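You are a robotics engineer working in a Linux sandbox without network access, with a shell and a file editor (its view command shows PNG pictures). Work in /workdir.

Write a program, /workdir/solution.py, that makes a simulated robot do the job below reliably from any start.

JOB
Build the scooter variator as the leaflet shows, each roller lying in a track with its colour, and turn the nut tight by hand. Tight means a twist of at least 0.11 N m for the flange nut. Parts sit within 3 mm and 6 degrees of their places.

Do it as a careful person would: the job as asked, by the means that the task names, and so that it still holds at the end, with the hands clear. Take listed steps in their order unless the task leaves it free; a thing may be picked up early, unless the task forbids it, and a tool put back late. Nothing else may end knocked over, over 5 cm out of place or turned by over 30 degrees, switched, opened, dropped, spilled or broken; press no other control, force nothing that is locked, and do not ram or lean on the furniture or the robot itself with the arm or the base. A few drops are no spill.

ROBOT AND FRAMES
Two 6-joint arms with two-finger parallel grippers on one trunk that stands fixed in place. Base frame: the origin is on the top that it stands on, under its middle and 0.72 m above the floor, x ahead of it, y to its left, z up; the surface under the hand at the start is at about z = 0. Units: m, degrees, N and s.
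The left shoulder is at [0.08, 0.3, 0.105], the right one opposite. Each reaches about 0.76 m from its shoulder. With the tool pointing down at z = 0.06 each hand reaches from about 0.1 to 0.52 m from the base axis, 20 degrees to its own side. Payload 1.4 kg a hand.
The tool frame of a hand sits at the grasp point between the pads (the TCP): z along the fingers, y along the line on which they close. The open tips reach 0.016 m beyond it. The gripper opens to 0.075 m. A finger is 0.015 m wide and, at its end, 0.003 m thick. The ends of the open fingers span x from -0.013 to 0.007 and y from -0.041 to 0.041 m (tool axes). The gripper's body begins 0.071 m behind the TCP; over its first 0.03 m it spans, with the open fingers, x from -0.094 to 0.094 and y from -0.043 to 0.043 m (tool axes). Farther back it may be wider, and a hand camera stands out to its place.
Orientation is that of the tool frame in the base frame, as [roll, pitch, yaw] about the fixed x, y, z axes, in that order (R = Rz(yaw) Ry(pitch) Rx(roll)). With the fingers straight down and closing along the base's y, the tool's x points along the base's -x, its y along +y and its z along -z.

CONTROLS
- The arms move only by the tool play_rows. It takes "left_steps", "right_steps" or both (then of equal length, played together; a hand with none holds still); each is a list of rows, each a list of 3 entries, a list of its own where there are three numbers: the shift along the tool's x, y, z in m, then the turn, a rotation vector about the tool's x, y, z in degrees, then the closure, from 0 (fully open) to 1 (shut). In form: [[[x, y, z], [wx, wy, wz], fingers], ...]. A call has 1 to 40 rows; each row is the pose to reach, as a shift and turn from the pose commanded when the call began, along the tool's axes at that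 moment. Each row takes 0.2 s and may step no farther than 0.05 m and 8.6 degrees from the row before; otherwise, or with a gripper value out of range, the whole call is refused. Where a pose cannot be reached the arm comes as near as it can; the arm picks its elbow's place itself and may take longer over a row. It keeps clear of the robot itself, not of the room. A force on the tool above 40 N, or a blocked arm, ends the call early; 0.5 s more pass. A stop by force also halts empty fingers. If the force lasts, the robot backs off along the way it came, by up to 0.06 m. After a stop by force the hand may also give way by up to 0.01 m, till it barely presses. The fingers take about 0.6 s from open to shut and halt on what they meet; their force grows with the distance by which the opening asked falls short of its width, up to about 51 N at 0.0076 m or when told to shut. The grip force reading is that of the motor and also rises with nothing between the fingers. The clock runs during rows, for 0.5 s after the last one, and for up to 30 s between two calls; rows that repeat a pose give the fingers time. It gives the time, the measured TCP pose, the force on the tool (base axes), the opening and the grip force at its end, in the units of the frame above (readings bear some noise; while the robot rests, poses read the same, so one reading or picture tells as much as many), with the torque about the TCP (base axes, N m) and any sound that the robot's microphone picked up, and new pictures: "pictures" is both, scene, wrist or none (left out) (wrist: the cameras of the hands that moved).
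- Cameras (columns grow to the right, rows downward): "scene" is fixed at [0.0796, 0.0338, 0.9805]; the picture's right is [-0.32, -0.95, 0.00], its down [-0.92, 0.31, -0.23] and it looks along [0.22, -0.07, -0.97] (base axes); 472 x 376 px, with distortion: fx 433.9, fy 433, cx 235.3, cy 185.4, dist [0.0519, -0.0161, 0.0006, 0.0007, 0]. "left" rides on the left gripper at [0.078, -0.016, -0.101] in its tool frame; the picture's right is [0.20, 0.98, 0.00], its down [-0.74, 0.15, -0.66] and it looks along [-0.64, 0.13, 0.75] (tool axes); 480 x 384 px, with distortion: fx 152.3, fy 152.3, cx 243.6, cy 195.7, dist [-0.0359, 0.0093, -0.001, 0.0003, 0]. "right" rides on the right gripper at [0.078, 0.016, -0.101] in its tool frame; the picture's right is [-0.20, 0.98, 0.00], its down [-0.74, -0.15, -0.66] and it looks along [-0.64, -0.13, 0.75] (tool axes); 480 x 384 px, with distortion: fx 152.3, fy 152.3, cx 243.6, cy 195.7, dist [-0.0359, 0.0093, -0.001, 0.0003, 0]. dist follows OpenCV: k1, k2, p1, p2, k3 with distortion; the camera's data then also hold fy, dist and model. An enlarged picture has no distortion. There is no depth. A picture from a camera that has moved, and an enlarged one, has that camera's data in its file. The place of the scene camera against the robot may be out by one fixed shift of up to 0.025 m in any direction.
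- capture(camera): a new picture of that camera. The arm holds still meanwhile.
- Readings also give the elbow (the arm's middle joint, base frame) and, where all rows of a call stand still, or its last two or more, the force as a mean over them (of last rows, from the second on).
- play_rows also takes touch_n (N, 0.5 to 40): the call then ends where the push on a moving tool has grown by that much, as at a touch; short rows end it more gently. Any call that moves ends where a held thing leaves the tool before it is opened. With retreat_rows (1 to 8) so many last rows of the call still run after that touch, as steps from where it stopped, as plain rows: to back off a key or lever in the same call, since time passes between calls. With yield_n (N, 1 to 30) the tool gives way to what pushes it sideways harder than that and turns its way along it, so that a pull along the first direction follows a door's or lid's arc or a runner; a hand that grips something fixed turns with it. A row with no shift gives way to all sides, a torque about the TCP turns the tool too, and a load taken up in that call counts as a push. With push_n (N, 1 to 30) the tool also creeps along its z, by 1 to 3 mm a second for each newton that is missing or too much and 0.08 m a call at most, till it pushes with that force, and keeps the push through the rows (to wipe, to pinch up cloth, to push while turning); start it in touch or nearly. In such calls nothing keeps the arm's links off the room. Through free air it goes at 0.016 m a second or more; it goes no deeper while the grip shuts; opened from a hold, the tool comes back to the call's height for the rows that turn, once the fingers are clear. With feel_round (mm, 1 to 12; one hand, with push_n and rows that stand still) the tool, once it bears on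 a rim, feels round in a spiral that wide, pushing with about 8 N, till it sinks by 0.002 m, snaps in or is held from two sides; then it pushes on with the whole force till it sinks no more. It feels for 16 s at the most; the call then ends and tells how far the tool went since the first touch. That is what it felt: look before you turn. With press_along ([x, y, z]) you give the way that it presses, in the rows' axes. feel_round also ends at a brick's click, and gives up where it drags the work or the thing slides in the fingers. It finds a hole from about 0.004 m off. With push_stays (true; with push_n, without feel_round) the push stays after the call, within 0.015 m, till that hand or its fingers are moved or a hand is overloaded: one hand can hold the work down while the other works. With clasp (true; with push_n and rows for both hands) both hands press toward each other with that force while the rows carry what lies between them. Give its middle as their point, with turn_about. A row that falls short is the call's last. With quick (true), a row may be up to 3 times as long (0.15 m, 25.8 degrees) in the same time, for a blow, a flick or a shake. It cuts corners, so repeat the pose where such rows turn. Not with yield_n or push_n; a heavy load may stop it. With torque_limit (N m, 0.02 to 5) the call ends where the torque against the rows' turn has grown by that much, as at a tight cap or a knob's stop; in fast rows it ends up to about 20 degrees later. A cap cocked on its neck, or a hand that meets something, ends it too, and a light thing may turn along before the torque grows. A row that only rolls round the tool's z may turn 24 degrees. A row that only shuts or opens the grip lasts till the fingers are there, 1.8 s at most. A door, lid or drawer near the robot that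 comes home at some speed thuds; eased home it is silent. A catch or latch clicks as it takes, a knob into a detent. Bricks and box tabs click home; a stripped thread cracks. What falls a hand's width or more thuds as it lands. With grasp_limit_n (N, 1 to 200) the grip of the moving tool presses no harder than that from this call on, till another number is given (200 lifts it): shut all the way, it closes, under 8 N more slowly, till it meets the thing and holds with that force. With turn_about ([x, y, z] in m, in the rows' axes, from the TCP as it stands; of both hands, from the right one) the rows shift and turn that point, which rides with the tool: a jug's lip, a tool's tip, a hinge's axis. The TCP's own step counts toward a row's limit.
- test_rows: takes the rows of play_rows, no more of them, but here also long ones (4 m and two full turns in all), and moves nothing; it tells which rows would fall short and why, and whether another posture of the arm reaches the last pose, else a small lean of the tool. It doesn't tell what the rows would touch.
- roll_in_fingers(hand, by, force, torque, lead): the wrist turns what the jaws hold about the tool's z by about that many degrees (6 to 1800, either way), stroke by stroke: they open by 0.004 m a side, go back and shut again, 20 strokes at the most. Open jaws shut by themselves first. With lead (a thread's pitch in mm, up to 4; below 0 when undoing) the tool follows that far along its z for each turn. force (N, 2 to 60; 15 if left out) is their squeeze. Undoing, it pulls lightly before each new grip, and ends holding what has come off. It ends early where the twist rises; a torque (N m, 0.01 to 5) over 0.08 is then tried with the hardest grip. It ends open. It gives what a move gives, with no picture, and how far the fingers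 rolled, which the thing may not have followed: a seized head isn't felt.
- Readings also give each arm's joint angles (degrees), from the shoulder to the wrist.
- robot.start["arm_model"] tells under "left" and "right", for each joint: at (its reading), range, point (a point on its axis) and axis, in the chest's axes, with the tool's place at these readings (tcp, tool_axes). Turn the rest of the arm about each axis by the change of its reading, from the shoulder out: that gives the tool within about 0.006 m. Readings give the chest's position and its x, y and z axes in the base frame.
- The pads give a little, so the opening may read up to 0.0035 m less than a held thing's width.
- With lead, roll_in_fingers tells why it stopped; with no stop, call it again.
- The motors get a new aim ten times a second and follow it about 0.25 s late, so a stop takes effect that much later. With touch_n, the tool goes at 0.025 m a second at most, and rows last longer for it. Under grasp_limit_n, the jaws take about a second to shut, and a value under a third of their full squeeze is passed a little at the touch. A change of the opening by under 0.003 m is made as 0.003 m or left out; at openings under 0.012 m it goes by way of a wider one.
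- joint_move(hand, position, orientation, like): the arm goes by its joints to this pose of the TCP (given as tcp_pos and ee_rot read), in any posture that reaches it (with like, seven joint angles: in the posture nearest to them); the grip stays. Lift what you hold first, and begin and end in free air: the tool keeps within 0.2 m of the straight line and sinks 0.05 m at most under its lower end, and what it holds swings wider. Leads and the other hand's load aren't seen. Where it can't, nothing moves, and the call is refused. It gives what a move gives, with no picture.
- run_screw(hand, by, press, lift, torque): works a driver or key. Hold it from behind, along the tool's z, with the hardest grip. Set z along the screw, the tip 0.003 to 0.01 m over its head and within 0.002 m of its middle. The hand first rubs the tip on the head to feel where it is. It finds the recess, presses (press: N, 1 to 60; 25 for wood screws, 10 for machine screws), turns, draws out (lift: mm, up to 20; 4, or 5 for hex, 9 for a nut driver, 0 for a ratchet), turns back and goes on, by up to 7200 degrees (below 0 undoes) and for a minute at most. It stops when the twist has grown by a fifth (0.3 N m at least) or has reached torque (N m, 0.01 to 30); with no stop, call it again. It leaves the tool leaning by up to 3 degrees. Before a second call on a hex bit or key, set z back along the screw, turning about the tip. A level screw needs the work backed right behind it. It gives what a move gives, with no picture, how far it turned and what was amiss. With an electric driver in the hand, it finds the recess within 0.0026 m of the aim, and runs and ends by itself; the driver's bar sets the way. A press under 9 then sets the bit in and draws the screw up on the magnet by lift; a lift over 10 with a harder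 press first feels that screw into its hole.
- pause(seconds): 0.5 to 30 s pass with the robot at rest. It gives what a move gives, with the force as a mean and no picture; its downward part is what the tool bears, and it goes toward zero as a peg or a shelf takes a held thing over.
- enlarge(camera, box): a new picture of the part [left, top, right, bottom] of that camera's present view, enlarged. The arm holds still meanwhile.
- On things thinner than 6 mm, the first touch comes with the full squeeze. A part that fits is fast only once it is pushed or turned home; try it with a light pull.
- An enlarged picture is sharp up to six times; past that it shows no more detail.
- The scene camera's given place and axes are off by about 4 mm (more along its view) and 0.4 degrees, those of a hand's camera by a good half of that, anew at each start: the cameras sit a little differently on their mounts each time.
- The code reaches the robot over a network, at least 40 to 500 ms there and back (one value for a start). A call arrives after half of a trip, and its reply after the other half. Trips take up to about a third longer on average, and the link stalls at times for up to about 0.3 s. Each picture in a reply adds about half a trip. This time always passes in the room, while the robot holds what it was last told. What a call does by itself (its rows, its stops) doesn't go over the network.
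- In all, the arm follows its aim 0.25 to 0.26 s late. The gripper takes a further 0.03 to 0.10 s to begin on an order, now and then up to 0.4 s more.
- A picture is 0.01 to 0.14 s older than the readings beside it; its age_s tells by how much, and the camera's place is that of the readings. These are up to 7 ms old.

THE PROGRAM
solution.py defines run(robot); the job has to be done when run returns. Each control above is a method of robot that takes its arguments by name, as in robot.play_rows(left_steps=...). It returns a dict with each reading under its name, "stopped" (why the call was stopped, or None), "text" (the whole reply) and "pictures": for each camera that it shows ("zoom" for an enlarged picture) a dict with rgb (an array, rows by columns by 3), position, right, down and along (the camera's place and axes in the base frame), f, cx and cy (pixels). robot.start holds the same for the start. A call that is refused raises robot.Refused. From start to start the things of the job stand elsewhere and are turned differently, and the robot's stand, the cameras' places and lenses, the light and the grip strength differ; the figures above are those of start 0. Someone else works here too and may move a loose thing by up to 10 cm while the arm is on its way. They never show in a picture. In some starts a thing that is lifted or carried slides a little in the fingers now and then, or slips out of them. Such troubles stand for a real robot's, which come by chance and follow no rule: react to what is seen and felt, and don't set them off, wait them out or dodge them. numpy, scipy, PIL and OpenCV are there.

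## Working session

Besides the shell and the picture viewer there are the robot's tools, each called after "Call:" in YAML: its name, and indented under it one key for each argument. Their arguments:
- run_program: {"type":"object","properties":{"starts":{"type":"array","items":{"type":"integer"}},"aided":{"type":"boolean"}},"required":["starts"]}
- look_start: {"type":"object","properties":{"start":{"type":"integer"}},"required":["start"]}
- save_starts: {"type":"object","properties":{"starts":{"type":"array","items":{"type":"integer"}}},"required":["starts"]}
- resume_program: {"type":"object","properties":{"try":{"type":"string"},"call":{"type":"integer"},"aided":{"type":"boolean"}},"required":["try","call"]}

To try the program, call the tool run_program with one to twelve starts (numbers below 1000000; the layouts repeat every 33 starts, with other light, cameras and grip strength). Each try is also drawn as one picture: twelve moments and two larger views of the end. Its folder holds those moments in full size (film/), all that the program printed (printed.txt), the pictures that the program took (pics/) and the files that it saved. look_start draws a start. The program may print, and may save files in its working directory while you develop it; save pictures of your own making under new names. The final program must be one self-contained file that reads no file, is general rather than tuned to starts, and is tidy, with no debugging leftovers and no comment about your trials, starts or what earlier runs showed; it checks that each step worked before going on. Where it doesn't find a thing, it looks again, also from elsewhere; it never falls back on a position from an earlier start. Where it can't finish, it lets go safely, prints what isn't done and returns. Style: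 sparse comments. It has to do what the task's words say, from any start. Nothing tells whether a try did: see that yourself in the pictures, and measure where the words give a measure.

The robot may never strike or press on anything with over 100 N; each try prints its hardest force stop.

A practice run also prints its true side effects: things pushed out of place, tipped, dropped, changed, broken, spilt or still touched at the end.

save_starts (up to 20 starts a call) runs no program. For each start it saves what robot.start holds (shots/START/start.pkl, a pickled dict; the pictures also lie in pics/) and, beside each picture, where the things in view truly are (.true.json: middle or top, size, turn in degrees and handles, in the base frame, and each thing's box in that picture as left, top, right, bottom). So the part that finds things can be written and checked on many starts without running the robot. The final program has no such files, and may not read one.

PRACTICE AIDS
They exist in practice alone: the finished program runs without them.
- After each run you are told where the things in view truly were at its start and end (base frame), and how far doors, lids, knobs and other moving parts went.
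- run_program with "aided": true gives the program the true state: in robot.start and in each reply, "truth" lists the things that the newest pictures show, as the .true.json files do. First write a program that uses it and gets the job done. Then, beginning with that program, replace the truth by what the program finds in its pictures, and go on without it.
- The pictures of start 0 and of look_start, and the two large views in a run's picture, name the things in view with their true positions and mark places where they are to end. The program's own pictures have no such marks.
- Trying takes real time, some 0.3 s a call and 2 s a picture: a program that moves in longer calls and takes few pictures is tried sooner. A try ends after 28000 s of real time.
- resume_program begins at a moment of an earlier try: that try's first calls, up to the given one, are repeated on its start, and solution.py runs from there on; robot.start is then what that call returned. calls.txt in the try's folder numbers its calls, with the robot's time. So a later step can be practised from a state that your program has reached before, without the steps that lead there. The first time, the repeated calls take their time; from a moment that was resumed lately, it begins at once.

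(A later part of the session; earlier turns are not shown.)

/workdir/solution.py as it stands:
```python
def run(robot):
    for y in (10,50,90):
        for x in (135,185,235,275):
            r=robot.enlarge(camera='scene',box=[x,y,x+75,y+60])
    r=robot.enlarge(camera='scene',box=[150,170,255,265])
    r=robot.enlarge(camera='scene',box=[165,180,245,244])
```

View /workdir/view/z.png

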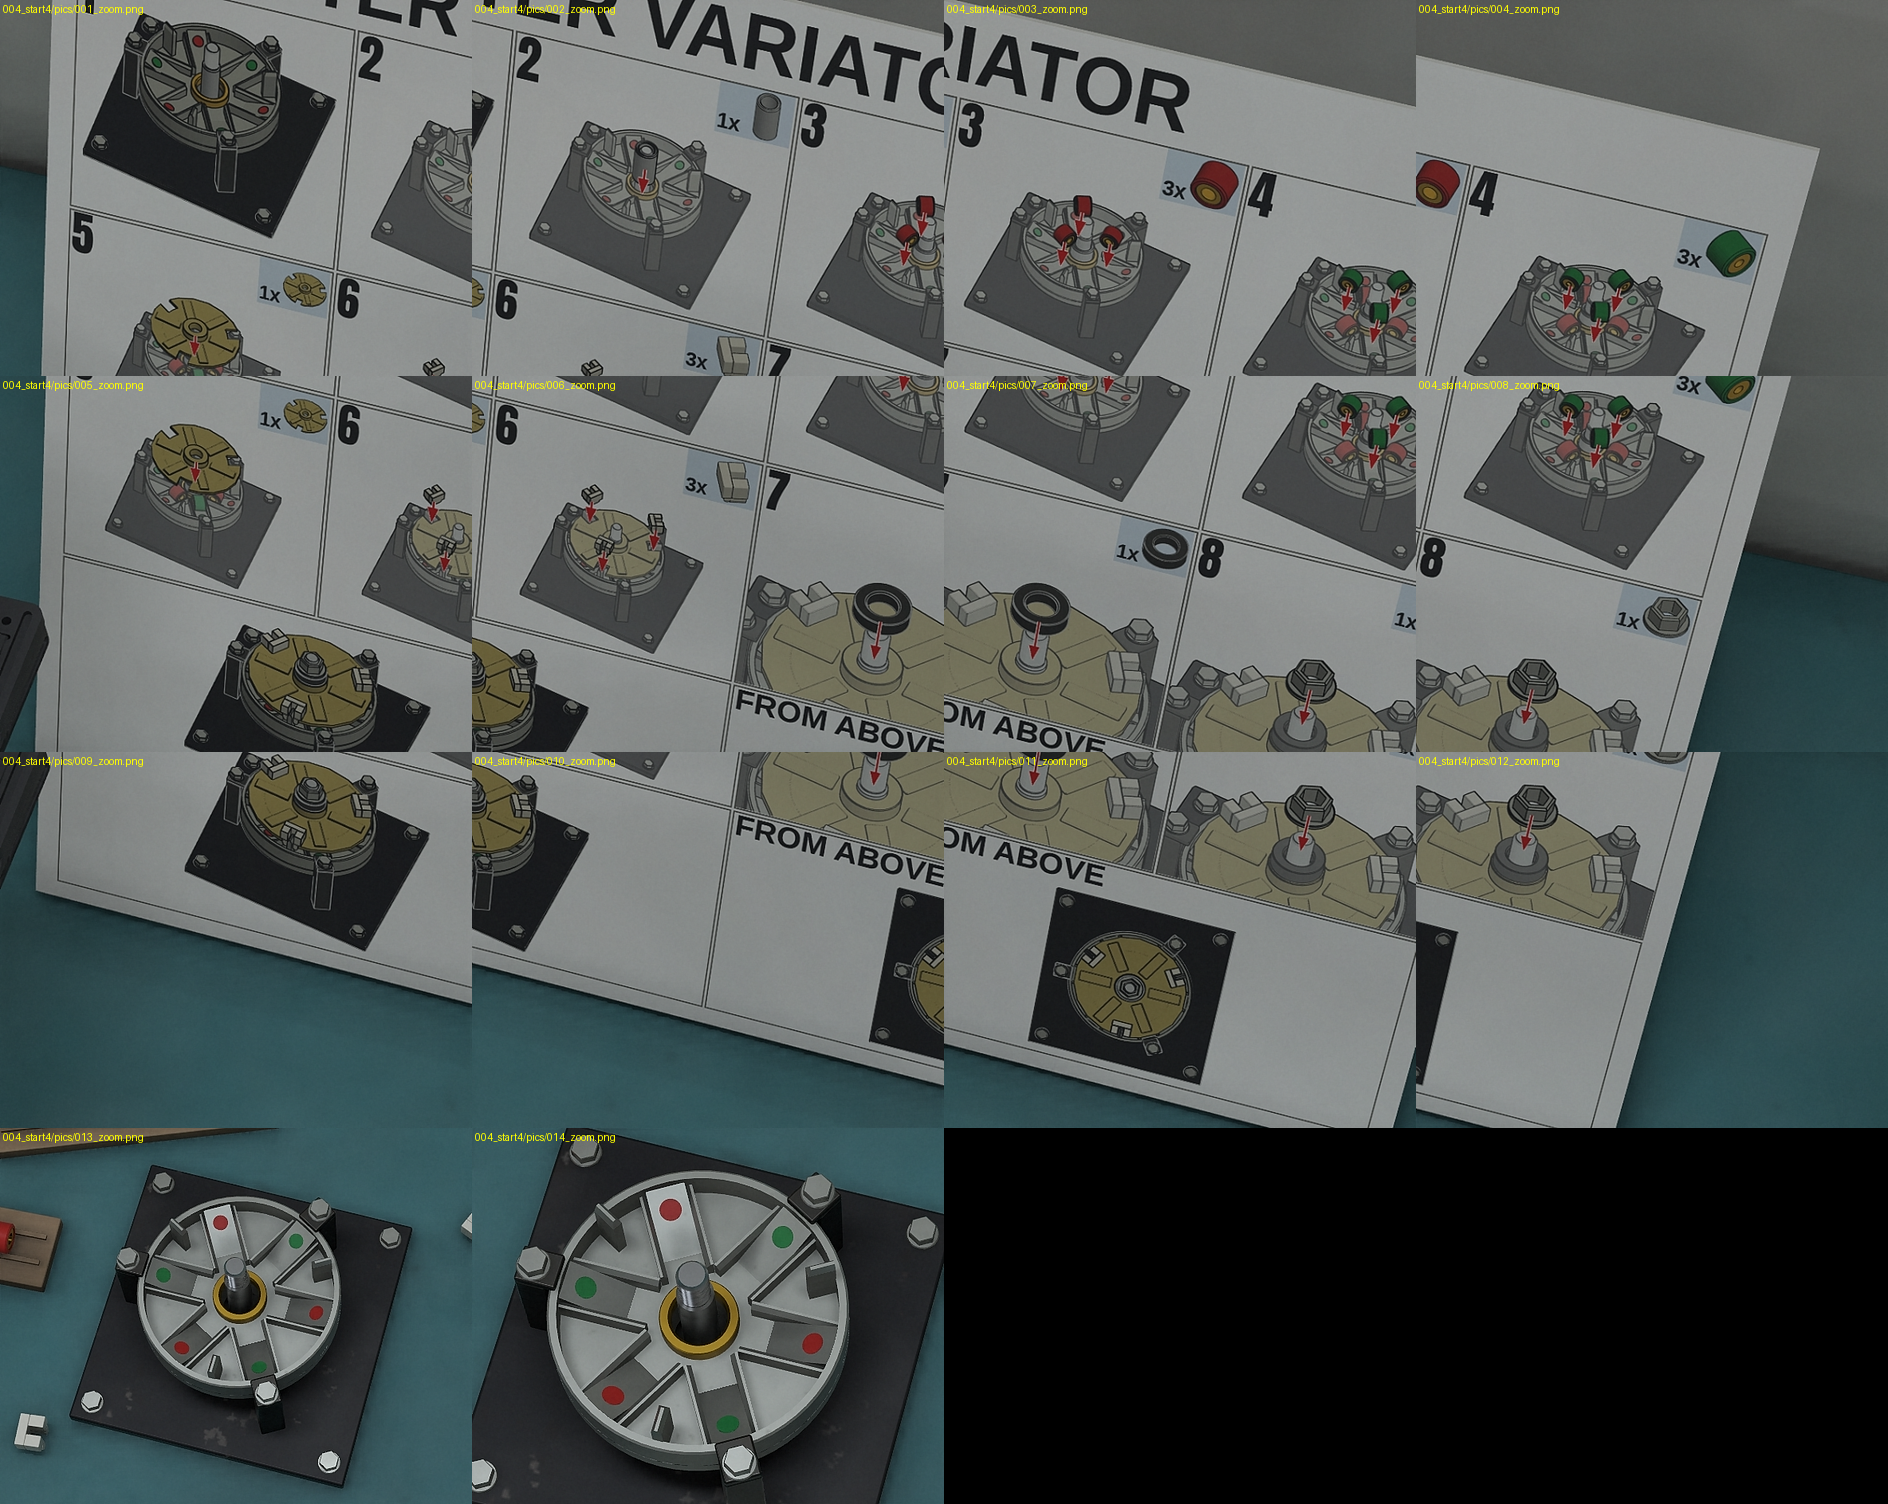

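```bash
cd /workdir; python3 - <<'E'
import json,pickle,numpy as np
import matplotlib
E
python3 - <<'E'
import json,pickle,numpy as np
for s in range(33):
    T={}
    for c in ('scene','left','right'):
        for t in json.load(open(f'/workdir/shots/{s}/pics/000_{c}.true.json'))['things']:
            T[(t['name'],tuple(t['centre']))]=t
    d=pickle.load(open(f'/workdir/shots/{s}/start.pkl','rb'))
    p=d['pictures']['scene']
    print(s,'cam',p['position'].round(2),'f',p['f'],d['pictures']['left']['f'],d['pictures']['right']['f'],p['rgb'].shape,d['pictures']['left']['rgb'].shape, 'L',d['left_tcp_pos'])
    print('    ',' '.join(f"{k[0].split()[-1][:4]}({k[1][0]:.2f},{k[1][1]:.2f})" for k in T if 'roller' not in k[0] or 'strip' in k[0]))
sz={}
for s in range(33):
    for t in json.load(open(f'/workdir/shots/{s}/pics/000_scene.true.json'))['things']:
        sz.setdefault(t['name'],set()).add((tuple(t['size']),t['tilt'],tuple(t['foot_top_z'])))
for k,v in sz.items(): print(k,v)
E
```

```text
0 cam [0.08 0.03 0.98] f 433.9 152.3 152.3 (376, 472, 3) (384, 480, 3) L [0.3963, 0.2971, 0.1216]
     slee(0.47,-0.09) plat(0.38,-0.21) piec(0.15,-0.20) piec(0.28,-0.25) piec(0.36,-0.33) spac(0.11,-0.10) nut(0.17,-0.15) stri(0.39,0.23) stri(0.27,0.18) can(0.68,0.50)
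1 cam [-0.03 -0.14  0.94] f 453.0 152.3 152.3 (376, 472, 3) (384, 480, 3) L [0.3971, 0.2968, 0.1136]
     slee(0.48,0.06) plat(0.32,-0.17) piec(0.48,0.14) piec(0.45,0.01) piec(0.40,0.12) spac(0.23,-0.30) nut(0.10,-0.02) stri(0.36,0.23) stri(0.16,0.26) leaf(0.62,0.01)
2 cam [ 0.   -0.22  1.19] f 358.9 152.3 152.3 (376, 472, 3) (384, 480, 3) L [0.3972, 0.2965, 0.1136]
     slee(0.12,-0.15) plat(0.31,-0.64) piec(0.40,-0.18) piec(0.08,-0.64) piec(0.38,-0.29) spac(0.37,-0.45) nut(0.18,-0.42) leaf(0.60,-0.36) stri(0.36,-0.07) stri(0.27,-0.08)
3 cam [0.04 0.   1.  ] f 440.4 152.3 152.3 (376, 472, 3) (384, 480, 3) L [0.3979, 0.2974, 0.1178]
     slee(0.26,-0.18) plat(0.34,-0.27) piec(0.14,-0.13) piec(0.41,-0.07) piec(0.43,-0.02) spac(0.18,0.04) nut(0.38,-0.12) stri(0.43,0.12) stri(0.23,0.17) leaf(0.60,-0.03)
4 cam [-0.06 -0.09  1.09] f 502.9 152.3 152.3 (376, 472, 3) (384, 480, 3) L [0.3964, 0.2963, 0.1142]
     slee(0.09,0.17) plat(0.42,-0.29) piec(0.34,-0.09) piec(0.38,-0.07) piec(0.20,0.15) spac(0.15,-0.11) nut(0.23,-0.33) stri(0.30,0.25) stri(0.41,0.15) leaf(0.61,0.07)
5 cam [ 0.05 -0.14  0.99] f 434.0 152.3 152.3 (376, 472, 3) (384, 480, 3) L [0.3969, 0.297, 0.1163]
     slee(0.22,-0.03) plat(0.45,-0.11) piec(0.26,0.01) piec(0.48,0.17) piec(0.24,-0.29) spac(0.25,-0.16) nut(0.47,0.02) stri(0.38,0.31) stri(0.25,0.31) leaf(0.62,0.10)
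6 cam [ 0.06 -0.04  1.08] f 502.9 152.3 152.3 (376, 472, 3) (384, 480, 3) L [0.3971, 0.2969, 0.1138]
     slee(0.24,0.13) plat(0.35,-0.37) piec(0.41,0.03) piec(0.30,-0.26) piec(0.17,-0.10) spac(0.18,0.01) nut(0.22,-0.26) stri(0.41,0.20) stri(0.19,0.25) leaf(0.58,0.03)
7 cam [-0.03  0.12  1.1 ] f 473.3 152.3 152.3 (376, 472, 3) (384, 480, 3) L [0.3956, 0.2968, 0.1144]
     slee(0.26,-0.25) plat(0.43,-0.35) piec(0.34,-0.32) piec(0.10,-0.19) piec(0.16,-0.33) spac(0.41,-0.12) nut(0.32,-0.12) stri(0.39,0.25) stri(0.15,0.14) leaf(0.58,0.02)
8 cam [-0.12 -0.05  0.99] f 502.9 152.3 152.3 (376, 472, 3) (384, 480, 3) L [0.397, 0.2971, 0.1179]
     slee(0.41,0.10) plat(0.26,-0.18) piec(0.21,0.03) piec(0.12,0.07) piec(0.43,0.14) spac(0.16,-0.04) nut(0.28,-0.33) stri(0.35,0.28) stri(0.21,0.28) leaf(0.60,0.06)
9 cam [-0.03 -0.05  1.  ] f 401.3 152.3 152.3 (376, 472, 3) (384, 480, 3) L [0.3979, 0.2966, 0.1118]
     slee(0.34,-0.32) plat(0.02,-0.13) piec(0.20,0.04) piec(0.40,-0.25) piec(0.27,-0.25) spac(0.43,0.03) nut(0.19,-0.15) stri(0.42,0.24) stri(0.14,0.20) leaf(0.61,0.03)
10 cam [-0.2   0.39  0.81] f 485.2 152.3 152.3 (376, 472, 3) (384, 480, 3) L [0.3952, 0.2969, 0.1155]
     slee(0.28,-0.46) plat(0.44,-0.14) piec(0.17,-0.24) piec(0.28,-0.54) piec(0.36,-0.52) spac(0.33,-0.40) leaf(0.62,-0.18) stri(0.36,0.07) can(0.68,0.30) stri(0.14,-0.01)
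11 cam [0.03 0.1  1.02] f 472.0 152.3 152.3 (376, 472, 3) (384, 480, 3) L [0.3952, 0.2971, 0.1145]
     slee(0.21,-0.21) plat(0.34,-0.39) piec(0.20,-0.35) piec(0.39,-0.29) piec(0.14,-0.18) spac(0.39,-0.23) nut(0.17,-0.47) stri(0.42,0.05) leaf(0.62,-0.12) can(0.68,0.40)
12 cam [-0.   -0.09  1.04] f 434.8 152.3 152.3 (376, 472, 3) (384, 480, 3) L [0.3975, 0.2973, 0.1136]
     slee(0.41,0.05) plat(0.41,-0.15) piec(0.26,-0.12) piec(0.21,-0.20) piec(0.30,-0.37) spac(0.14,-0.38) nut(0.17,-0.03) stri(0.42,0.24) leaf(0.60,0.06) stri(0.18,0.10)
13 cam [ 0.04 -0.16  0.99] f 502.9 152.3 152.3 (376, 472, 3) (384, 480, 3) L [0.3976, 0.2967, 0.1141]
     slee(0.27,-0.04) plat(0.40,-0.10) piec(0.06,0.04) piec(0.41,0.15) piec(0.39,0.08) spac(0.38,-0.26) nut(0.16,-0.05) stri(0.31,0.29) stri(0.22,0.34) leaf(0.57,0.07)
14 cam [0.09 0.1  1.11] f 396.2 152.3 152.3 (376, 472, 3) (384, 480, 3) L [0.1888, 0.6279, 0.1073]
     slee(0.17,-0.18) plat(0.39,-0.14) piec(0.36,0.32) piec(0.19,0.10) piec(0.38,0.08) spac(0.50,0.20) nut(0.37,0.03) stri(0.19,0.43) stri(0.42,0.44)
15 cam [-0.16 -0.15  0.99] f 502.9 152.3 152.3 (376, 472, 3) (384, 480, 3) L [0.3977, 0.2968, 0.1138]
     slee(0.36,-0.09) plat(0.33,-0.26) piec(0.21,0.12) piec(0.31,-0.13) piec(0.36,-0.04) spac(0.18,-0.16) nut(0.11,-0.23) stri(0.38,0.17) leaf(0.55,-0.10) can(0.62,0.50)
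16 cam [ 0.01 -0.12  1.05] f 460.8 152.3 152.3 (376, 472, 3) (384, 480, 3) L [0.3979, 0.2968, 0.114]
     slee(0.26,-0.11) plat(0.35,-0.29) piec(0.18,-0.03) piec(0.43,0.13) piec(0.30,-0.03) spac(0.17,-0.24) nut(0.14,0.05) stri(0.36,0.33) stri(0.21,0.30) leaf(0.59,-0.00)
17 cam [0.02 0.04 1.03] f 400.7 152.3 152.3 (376, 472, 3) (384, 480, 3) L [0.3963, 0.2969, 0.1113]
     slee(0.27,-0.17) plat(0.43,-0.14) piec(0.09,-0.10) piec(0.12,0.00) piec(0.41,-0.27) spac(0.39,-0.33) nut(0.13,-0.07) stri(0.44,0.13) stri(0.17,0.17) can(0.68,0.50)
18 cam [ 0.13 -0.16  1.  ] f 495.8 152.3 152.3 (376, 472, 3) (384, 480, 3) L [0.3963, 0.2968, 0.1091]
     slee(0.14,0.01) plat(0.44,-0.13) piec(0.49,0.04) piec(0.33,-0.11) piec(0.34,-0.16) spac(0.48,0.12) nut(0.28,-0.11) stri(0.43,0.22) stri(0.28,0.26) can(0.68,0.50)
19 cam [-0.57 -0.75  0.52] f 502.9 152.3 152.3 (376, 472, 3) (384, 480, 3) L [0.3968, 0.297, 0.1142]
     slee(0.27,-0.07) plat(0.38,-0.18) piec(0.41,0.00) piec(0.52,-0.10) piec(0.57,-0.10) spac(0.33,-0.32) nut(0.25,-0.02) stri(0.34,0.35) stri(0.23,0.29) leaf(0.58,0.17) can(0.68,0.60)
20 cam [-0.15  0.29  0.89] f 441.2 152.3 152.3 (376, 472, 3) (384, 480, 3) L [0.3981, 0.2969, 0.1135]
     slee(0.20,-0.17) plat(0.29,-0.39) piec(0.49,-0.10) piec(0.33,-0.11) piec(0.15,-0.01) spac(0.33,-0.28) nut(0.25,-0.25) stri(0.47,0.17) stri(0.16,0.21) can(0.68,0.50) leaf(0.62,0.00)
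21 cam [-0.24 -0.45  0.66] f 460.8 152.3 152.3 (376, 472, 3) (384, 480, 3) L [0.3978, 0.2972, 0.1139]
     slee(0.42,0.11) plat(0.44,-0.10) piec(0.20,0.03) piec(0.09,-0.15) spac(0.48,0.05) nut(0.31,-0.14) stri(0.42,0.29) stri(0.22,0.25) leaf(0.62,0.09) can(0.68,0.55)
22 cam [-0.39 -0.53  0.8 ] f 502.9 152.3 152.3 (376, 472, 3) (384, 480, 3) L [0.3968, 0.2973, 0.135]
     slee(-0.00,-0.15) plat(0.29,-0.31) piec(0.36,-0.03) piec(0.33,0.03) piec(0.14,-0.35) spac(0.07,-0.10) nut(0.26,-0.12) stri(0.32,0.21) stri(0.23,0.19) can(0.57,0.50)
23 cam [0.07 0.09 1.05] f 431.5 152.3 152.3 (376, 472, 3) (384, 480, 3) L [0.398, 0.2969, 0.1099]
     slee(0.46,-0.11) plat(0.38,-0.27) piec(0.17,-0.19) piec(0.12,-0.22) piec(0.20,-0.26) spac(0.25,-0.28) nut(0.19,-0.35) stri(0.43,0.11) leaf(0.61,-0.14) can(0.68,0.40)
24 cam [ 0.   -0.04  1.04] f 502.9 152.3 152.3 (376, 472, 3) (384, 480, 3) L [0.3971, 0.297, 0.113]
     slee(0.40,0.15) plat(0.36,-0.22) piec(0.41,-0.01) piec(0.34,-0.03) piec(0.15,-0.04) spac(0.28,-0.05) nut(0.07,0.04) stri(0.33,0.35) stri(0.19,0.28) leaf(0.58,0.13)
25 cam [-0.03  0.01  1.03] f 424.7 152.3 152.3 (376, 472, 3) (384, 480, 3) L [0.3967, 0.2973, 0.1061]
     slee(0.34,-0.22) plat(0.45,-0.30) piec(0.26,-0.33) piec(0.39,0.03) piec(0.27,-0.13) spac(0.44,-0.02) nut(0.28,-0.41) stri(0.38,0.16) stri(0.20,0.24) can(0.68,0.50)
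26 cam [-0.07 -0.04  1.03] f 502.9 152.3 152.3 (376, 472, 3) (384, 480, 3) L [0.3977, 0.2969, 0.1135]
     slee(0.42,-0.07) plat(0.41,-0.33) piec(0.44,0.10) piec(0.42,-0.21) piec(0.36,-0.23) spac(0.45,0.00) nut(0.18,-0.12) stri(0.38,0.26) stri(0.24,0.24) leaf(0.59,0.03)
27 cam [ 0.06 -0.04  1.04] f 438.6 152.3 152.3 (376, 472, 3) (384, 480, 3) L [0.3961, 0.2971, 0.1153]
     slee(0.46,0.13) plat(0.45,-0.17) piec(0.11,-0.11) piec(0.47,-0.02) piec(0.14,-0.25) spac(0.34,-0.07) nut(0.22,-0.18) stri(0.39,0.29) stri(0.16,0.30) leaf(0.62,0.10) can(0.68,0.60)
28 cam [ 0.   -0.14  1.08] f 502.9 152.3 152.3 (376, 472, 3) (384, 480, 3) L [0.3984, 0.2967, 0.1117]
     slee(0.48,-0.02) plat(0.40,-0.39) piec(0.45,-0.18) piec(0.43,-0.28) spac(0.15,-0.26) nut(0.13,-0.21) stri(0.37,0.16) stri(0.20,0.14) can(0.68,0.40) leaf(0.62,-0.08)
29 cam [0.02 0.88 0.45] f 490.4 152.3 152.3 (376, 472, 3) (384, 480, 3) L [0.3979, 0.2967, 0.1143]
     slee(0.17,-0.24) plat(0.31,-0.02) piec(0.14,0.20) piec(0.42,0.19) piec(0.44,-0.17) nut(0.09,-0.07) stri(0.39,0.34) stri(0.25,0.38) leaf(0.55,0.07) can(0.62,0.65)
30 cam [0.05 0.04 1.  ] f 473.0 152.3 152.3 (376, 472, 3) (384, 480, 3) L [0.3944, 0.2971, 0.1141]
     slee(0.35,0.03) plat(0.30,-0.19) piec(0.15,0.12) piec(0.18,-0.19) piec(0.39,-0.12) spac(0.44,0.09) nut(0.13,-0.20) stri(0.35,0.26) stri(0.26,0.30) leaf(0.58,0.10)
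31 cam [ 0.05 -0.08  1.01] f 447.9 152.3 152.3 (376, 472, 3) (384, 480, 3) L [0.3965, 0.2972, 0.1135]
     slee(0.19,-0.10) plat(0.19,-0.33) piec(0.44,-0.04) piec(0.26,-0.16) piec(0.30,-0.13) spac(0.30,-0.20) nut(0.19,-0.19) stri(0.37,0.22) stri(0.20,0.23) leaf(0.58,-0.11)
32 cam [-0.03 -0.19  0.97] f 441.1 152.3 152.3 (376, 472, 3) (384, 480, 3) L [0.3977, 0.297, 0.113]
     slee(0.12,0.10) plat(0.43,0.03) piec(0.12,-0.19) piec(0.35,-0.23) piec(0.31,-0.09) spac(0.37,-0.16) nut(0.19,-0.02) stri(0.37,0.31) stri(0.25,0.35) leaf(0.61,0.11)
long steel sleeve {((0.021, 0.021, 0.039), 0, (0.0, 0.039))}
red roller {((0.018, 0.018, 0.014), 90, (0.01, 0.028))}
green roller {((0.018, 0.018, 0.014), 90, (0.01, 0.028))}
notched ramp plate {((0.099, 0.101, 0.011), 0, (0.0, 0.011))}
white slide piece {((0.014, 0.018, 0.017), 0, (0.0, 0.017)), ((0.014, 0.018, 0.017), 5, (0.0, 0.018))}
short black spacer {((0.026, 0.026, 0.008), 0, (0.0, 0.008))}
flange nut {((0.024, 0.024, 0.012), 0, (0.0, 0.012))}
grooved roller strip {((0.17, 0.044, 0.012), 0, (0.0, 0.013))}
belt spray can {((0.064, 0.064, 0.19), 0, (0.0, 0.19))}
leaflet {((0.42, 0.193, 0.265), 0, (0.0, 0.265))}Traceback (most recent call last):
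  File "<stdin>", line 2, in <module>
ModuleNotFoundError: No module named 'matplotlib'
```

View /workdir/view/m2.png

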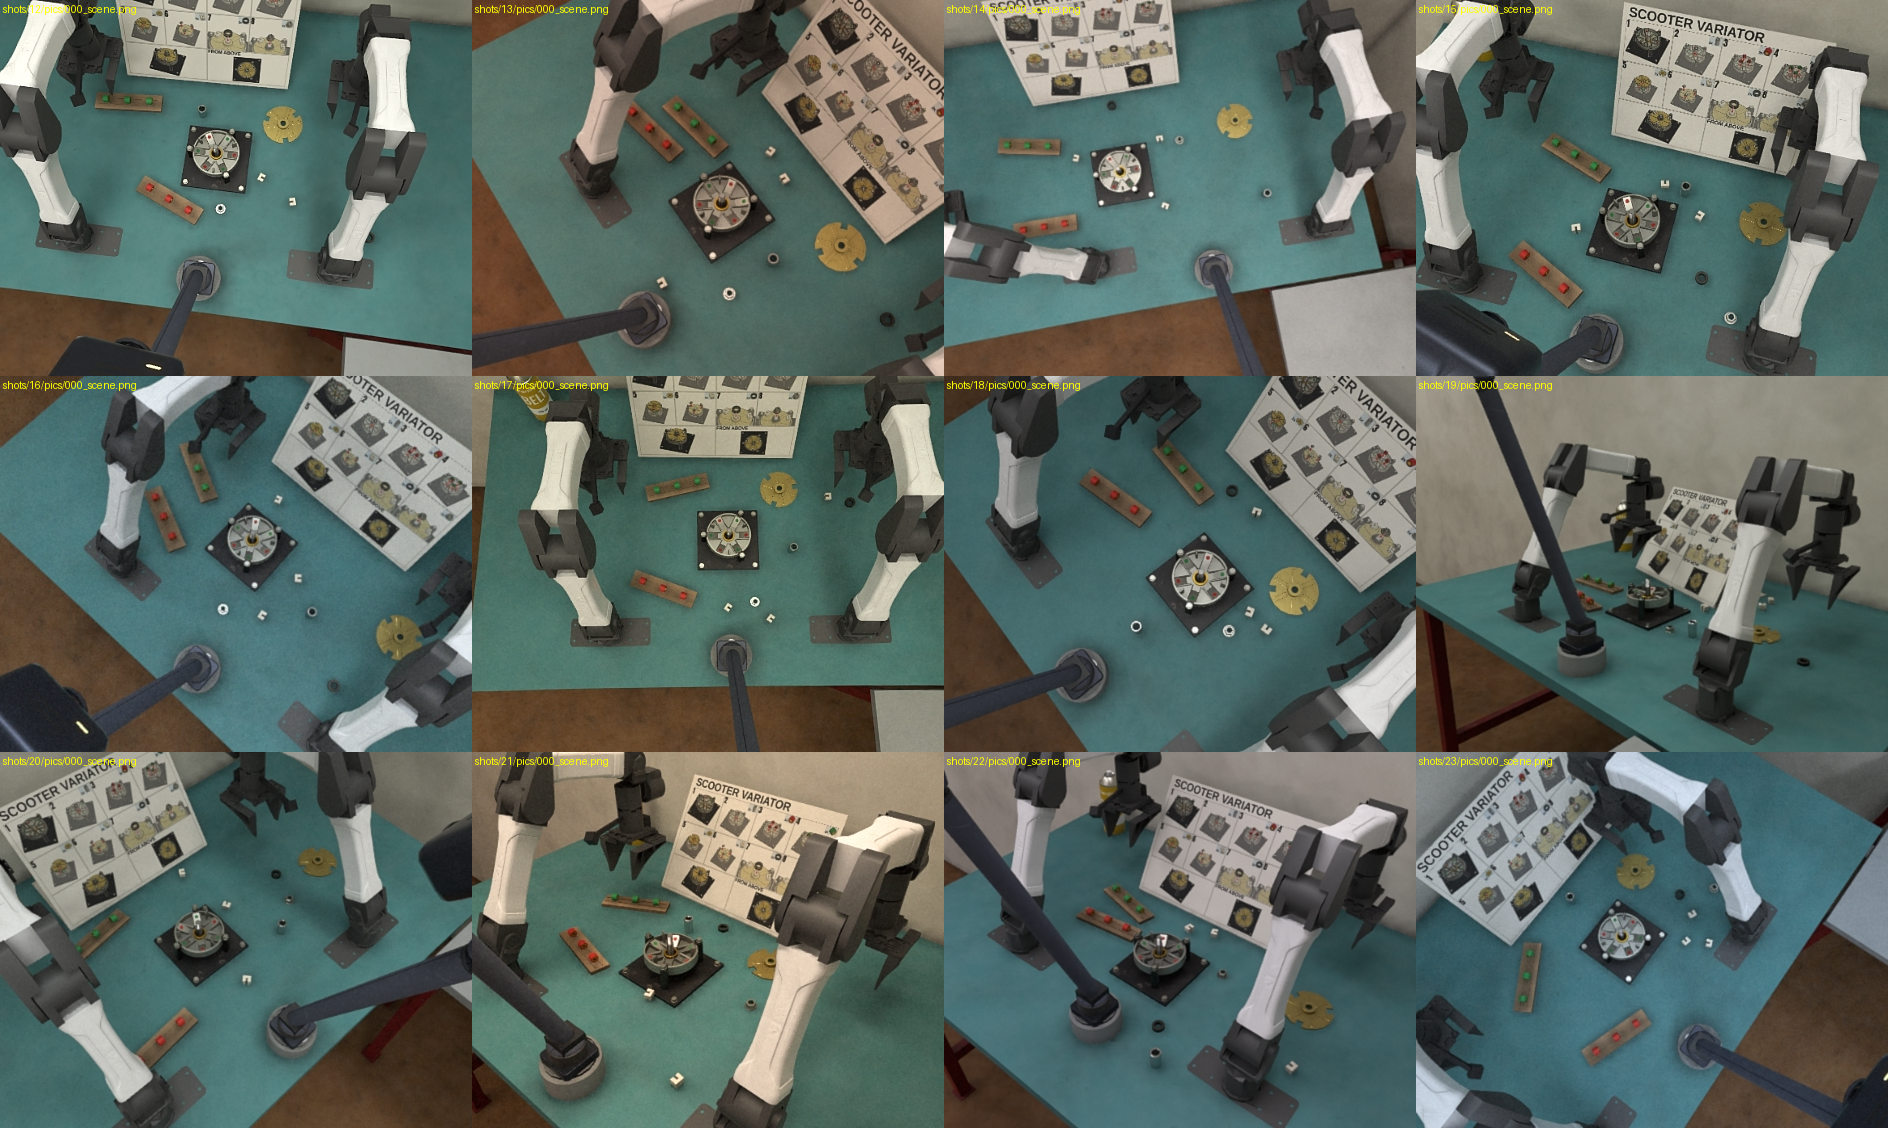

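View /workdir/view/m3.png

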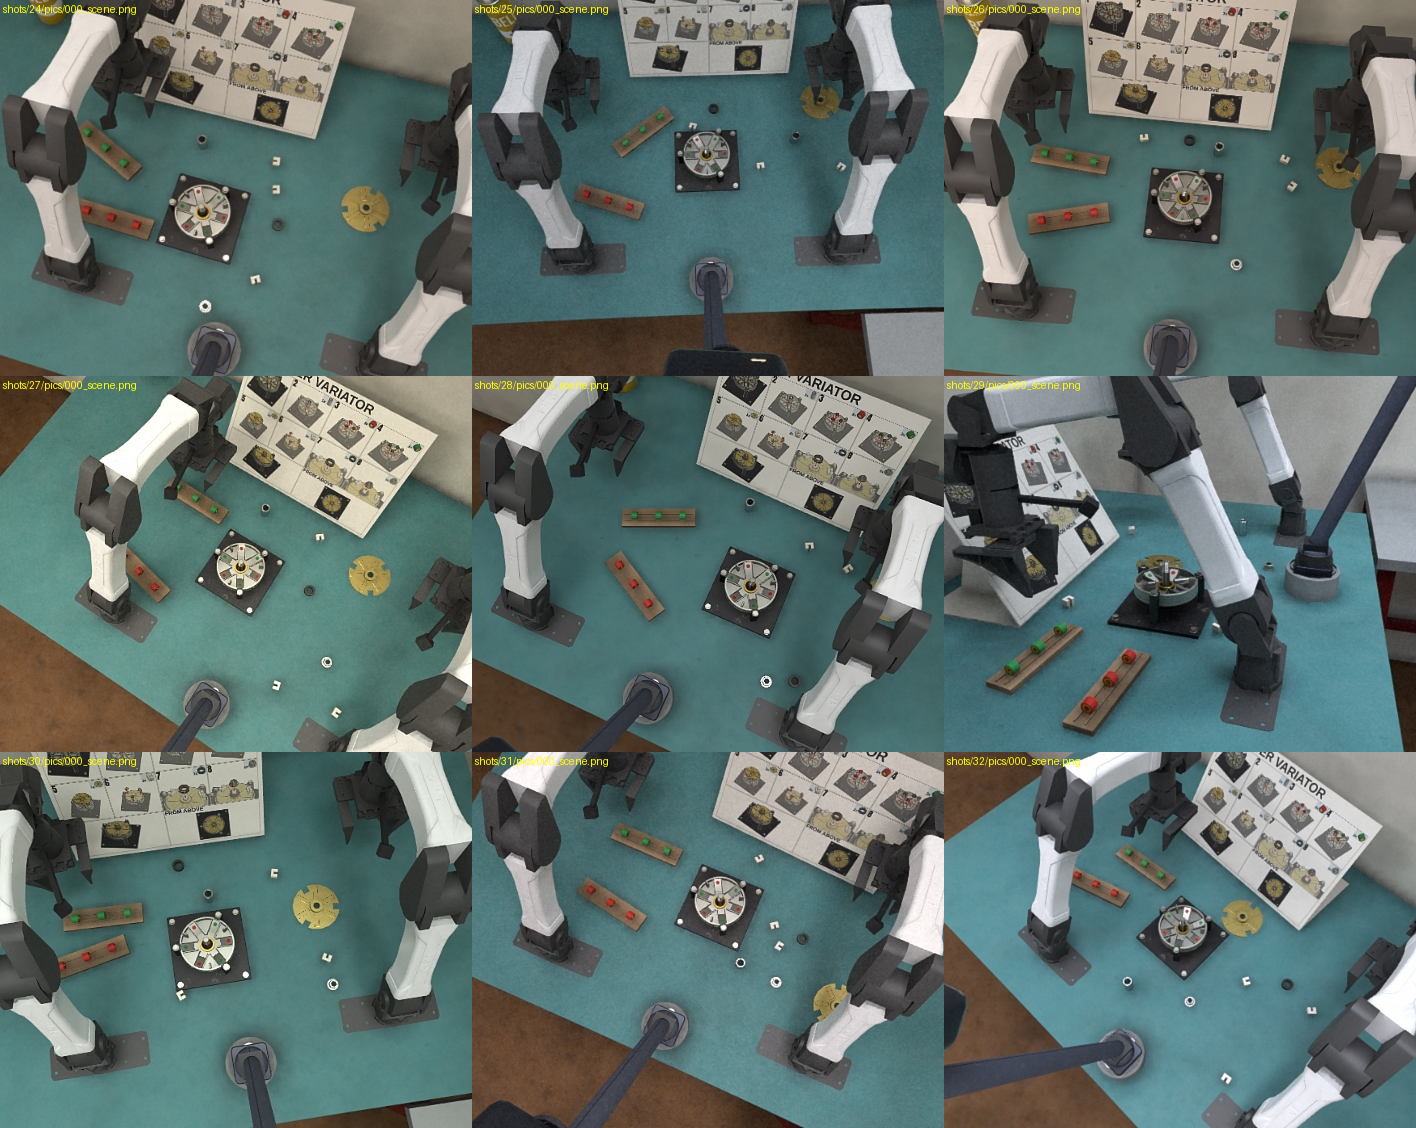

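```bash
cd /workdir; mkdir -p exp; cat > dev/base.py <<'E'
import numpy as np, cv2, pickle, time
from scipy.spatial.transform import Rotation as Rot
np.set_printoptions(precision=4, suppress=True, linewidth=170)
def pose(R,p):
    T=np.eye(4);T[:3,:3]=R;T[:3,3]=p;return T
def inv(T):
    return pose(T[:3,:3].T,-T[:3,:3].T@T[:3,3])
def rv(v): return cv2.Rodrigues(np.asarray(v,float))[0]
def lg(R): return Rot.from_matrix(R).as_rotvec()
def Rz(a): return rv([0,0,np.radians(a)])
def Ry(a): return rv([0,np.radians(a),0])
def Rx(a): return rv([np.radians(a),0,0])
DOWN=np.diag([-1.,1,-1])
def tool(p,yaw=0,pitch=0): return pose(Rz(yaw)@DOWN@Ry(pitch),p)
def readT(r,h): return pose(Rot.from_euler('xyz',r[h+'_ee_rot'],degrees=True).as_matrix(),r[h+'_tcp_pos'])
def eul(T): return [float(a) for a in Rot.from_matrix(T[:3,:3]).as_euler('xyz',degrees=True)]
J=[0,1,3,4,5,6]
class Kin:
    def __init__(s,start,h):
        m=start['arm_model'][h]; c=np.array(start['chest position'])
        s.q0=np.radians(np.array(m['at'])[J]); s.rng=np.radians(np.array(m['range'])[J])
        s.pt=np.array(m['point'])[J]+c; a=np.array(m['axis'])[J]; s.ax=a/np.linalg.norm(a,axis=1)[:,None]
        U,_,V=np.linalg.svd(np.array(m['tool_axes']).T); s.T0=pose(U@V,np.array(m['tcp'])+c)
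    def fk(s,q,jac=False):
        R=np.eye(3);p=np.zeros(3);A=[];P=[]
        for i in range(6):
            A.append(R@s.ax[i]);P.append(R@s.pt[i]+p)
            r=rv(s.ax[i]*(q[i]-s.q0[i])); p=R@(s.pt[i]-r@s.pt[i])+p; R=R@r
        T=pose(R,p)@s.T0
        if not jac: return T
        A=np.array(A);P=np.array(P)
        return T,np.vstack([np.cross(A,T[:3,3]-P).T,A.T])
    def ik(s,T,q):
        q=np.array(q,float)
        for _ in range(60):
            F,Jc=s.fk(q,True); e=np.r_[T[:3,3]-F[:3,3],lg(T[:3,:3]@F[:3,:3].T)]
            if np.abs(e).max()<1e-7: break
            d=np.linalg.solve(Jc.T@Jc+1e-5*np.eye(6),Jc.T@e); q+=d*min(1,.4/np.abs(d).max())
        return q,np.abs(e).max()
def rowof(C,T,g):
    D=inv(C)@T
    return [[float(x) for x in D[:3,3]],[float(x) for x in np.degrees(lg(D[:3,:3]))],float(g)]
def interp(A,B,n):
    w=lg(A[:3,:3].T@B[:3,:3])
    return [pose(A[:3,:3]@rv(w*t),A[:3,3]+(B[:3,3]-A[:3,3])*t) for t in np.arange(1,n+1)/n]
def qof(r,h): return np.radians(np.array(r[h+'_joint angles'])[J])
E
cat > exp/e1.py <<'E'
def run(robot):
    h='right'; K=Kin(robot.start,h); log=[]
    def rec(tag,r,C):
        T=readT(r,h); q=qof(r,h); qc,_=K.ik(C,q); qr,_=K.ik(T,q)
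        print(tag,'t',r['clock'],'dpos',(T[:3,3]-C[:3,3])*1e3,'dq',np.degrees(qr-qc).round(2),'q',np.degrees(q),'fkerr',np.degrees(qr-q).round(2),'F',r[h+'_wrist_force'],r['stopped'])
        log.append((tag,C,T,q))
    C=tool([0.33,-0.2,0.10],20)
    r=robot.joint_move(hand=h,position=list(C[:3,3]),orientation=eul(C)); print(r['text']); rec('jm',r,C)
    r=robot.pause(seconds=1); rec('pause',r,C)
    def go(Ts,tag):
        nonlocal C
        r=robot.play_rows(**{h+'_steps':[rowof(C,T,0) for T in Ts]}); C=Ts[-1]; rec(tag,r,C); return r
    r=go([C],'same'); print(r['text'])
    for ax in range(3):
        for d in [1]*8+[-1]*12+[1]*4:
            T=C.copy(); T[ax,3]+=d*0.0015; go([T],f'ax{ax} {d:+d}')
    for k in range(3):
        q0,_=K.ik(C,log[-1][3])
        amp=np.radians([1.5,1.5,1.5,3,3,3])
        Ts=[K.fk(q0+amp*(-1)**(i+k)*(1-i/14)) for i in range(14)]+[C]
        go(Ts,'dither')
    pickle.dump(log,open('log.pkl','wb'))
E
cat dev/base.py exp/e1.py > solution.py
```

```text
(no output)
```

Call:
run_program:
  starts: [0]

```text
start 0: the program crashed; ended at 58 s after 76 calls; force stops 0; side effects: none; picture: runs/005_start0/film.png
truly, at the start (base frame, m): long steel sleeve middle [0.471, -0.087, 0.019], turned -13.0 degrees; red roller middle [0.264, 0.239, 0.019], turned -172.0 degrees; red roller middle [0.271, 0.184, 0.019], turned -172.0 degrees; red roller middle [0.279, 0.13, 0.019], turned -172.0 degrees; green roller middle [0.375, 0.282, 0.019], turned -161.0 degrees; green roller middle [0.392, 0.23, 0.019], turned -161.0 degrees; green roller middle [0.41, 0.178, 0.019], turned -161.0 degrees; notched ramp plate middle [0.375, -0.215, 0.006], turned -62.0 degrees; white slide piece middle [0.147, -0.196, 0.009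], turned 174.0 degrees; white slide piece middle [0.282, -0.248, 0.009], turned -9.0 degrees; white slide piece middle [0.364, -0.331, 0.009], turned 41.0 degrees; short black spacer middle [0.108, -0.102, 0.004], turned -96.0 degrees; flange nut middle [0.168, -0.154, 0.006], turned -143.0 degrees; grooved roller strip middle [0.392, 0.23, 0.006], turned -71.0 degrees; grooved roller strip middle [0.271, 0.184, 0.006], turned -82.0 degrees; belt spray can middle [0.675, 0.5, 0.095], turned -65.0 degrees
truly, at the end (base frame, m): long steel sleeve middle [0.471, -0.087, 0.019], turned -13.0 degrees; red roller middle [0.264, 0.239, 0.019], turned -172.0 degrees; red roller middle [0.271, 0.184, 0.019], turned -172.0 degrees; red roller middle [0.279, 0.13, 0.019], turned -172.0 degrees; green roller middle [0.375, 0.282, 0.019], turned -161.0 degrees; green roller middle [0.392, 0.23, 0.019], turned -161.0 degrees; green roller middle [0.41, 0.178, 0.019], turned -161.0 degrees; notched ramp plate middle [0.375, -0.215, 0.006], turned -62.0 degrees; white slide piece middle [0.147, -0.196, 0.009], turned 174.0 degrees; white slide piece middle [0.282, -0.248, 0.009], turned -9.0 degrees; white slide piece middle [0.364, -0.331, 0.009], turned 41.0 degrees; short black spacer middle [0.108, -0.102, 0.004], turned -96.0 degrees; flange nut middle [0.168, -0.154, 0.006], turned -143.0 degrees; grooved roller strip middle [0.392, 0.23, 0.006], turned -71.0 degrees; grooved roller strip middle [0.271, 0.184, 0.006], turned -82.0 degrees; leaflet middle [0.624, 0.0, 0.133], turned -90.0 degrees
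e
ax2 -1 t 51.5 dpos [0.  1.  1.2] dq [ 0.05 -0.04 -0.24  0.18 -0.2   0.15] q [20.3 13.2 94.9 71.8 89.8  0.4] fkerr [ 0.06 -0.   -0.04  0.05 -0.    0.06] F [0.3, -0.2, 1.2] None
ax2 -1 t 52.3 dpos [1.1 1.2 1.6] dq [ 0.02  0.1  -0.52  0.22 -0.2   0.12] q [20.3 13.4 94.9 71.5 89.8  0.4] fkerr [ 0.03 -0.04 -0.02  0.05  0.    0.02] F [-0.6, -0.3, 1.1] None
ax2 -1 t 53.0 dpos [0.7 1.  1.5] dq [ 0.01  0.1  -0.48  0.28 -0.2   0.11] q [20.3 13.4 95.3 71.2 89.8  0.4] fkerr [ 0.02 -0.01 -0.07  0.08 -0.    0.01] F [-0.2, 0.6, 0.2] None
ax2 -1 t 53.8 dpos [0.5 1.4 1.9] dq [ 0.08 -0.02 -0.45  0.26 -0.2   0.18] q [20.4 13.3 95.5 71.  89.8  0.4] fkerr [-0.01  0.    0.07 -0.08  0.    0.09] F [1.2, 0.2, 0.9] None
ax2 -1 t 54.5 dpos [-0.9  0.9  0.5] dq [ 0.09 -0.04 -0.05  0.19 -0.2   0.19] q [20.4 13.3 96.2 70.5 89.8  0.5] fkerr [-0.    0.02  0.06  0.01 -0.   -0.01] F [0.5, -0.7, 0.6] None
ax2 -1 t 55.3 dpos [0.1 0.4 1.8] dq [-0.07  0.01 -0.42  0.41 -0.2   0.13] q [20.2 13.4 96.3 70.3 89.8  0.4] fkerr [ 0.04 -0.   -0.1   0.1  -0.    0.04] F [0.6, 0.6, 1.8] None
ax2 +1 t 56.1 dpos [-0.9  0.8  0. ] dq [ 0.07 -0.03  0.06  0.07 -0.2   0.17] q [20.4 13.3 96.4 70.4 89.8  0.5] fkerr [-0.02  0.02 -0.03 -0.   -0.   -0.02] F [-0.5, -0.2, -1.0] None
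ax2 +1 t 56.8 dpos [-0.4  0.9 -0.1] dq [ 0.06  0.08 -0.06  0.08 -0.2   0.16] q [20.4 13.4 96.1 70.7 89.8  0.4] fkerr [-0.03  0.   -0.14  0.04 -0.    0.06] F [-0.4, -0.6, 0.2] None
ax2 +1 t 57.6 dpos [-0.2  0.8  0.1] dq [ 0.03  0.02 -0.04  0.02 -0.2   0.13] q [20.4 13.4 95.7 70.9 89.8  0.4] fkerr [-0.06 -0.09 -0.03  0.12 -0.    0.04] F [-1.4, -1.0, -0.5] None
ax2 +1 t 58.3 dpos [-0.5  0.6 -1.4] dq [ 0.01  0.06  0.26 -0.22 -0.2   0.11] q [20.3 13.3 95.7 71.  89.8  0.4] fkerr [ 0.02  0.02 -0.03  0.11 -0.    0.02] F [-0.8, 0.3, -0.5] None
Traceback (most recent call last):
  File "solution.py", line 67, in run
    go(Ts,'dither')
    ~~^^^^^^^^^^^^^
  File "solution.py", line 58, in go
    r=robot.play_rows(**{h+'_steps':[rowof(C,T,0) for T in Ts]}); C=Ts[-1]; rec(tag,r,C); return r
Refused: row 2 steps farther than a row can; nothing moved
```

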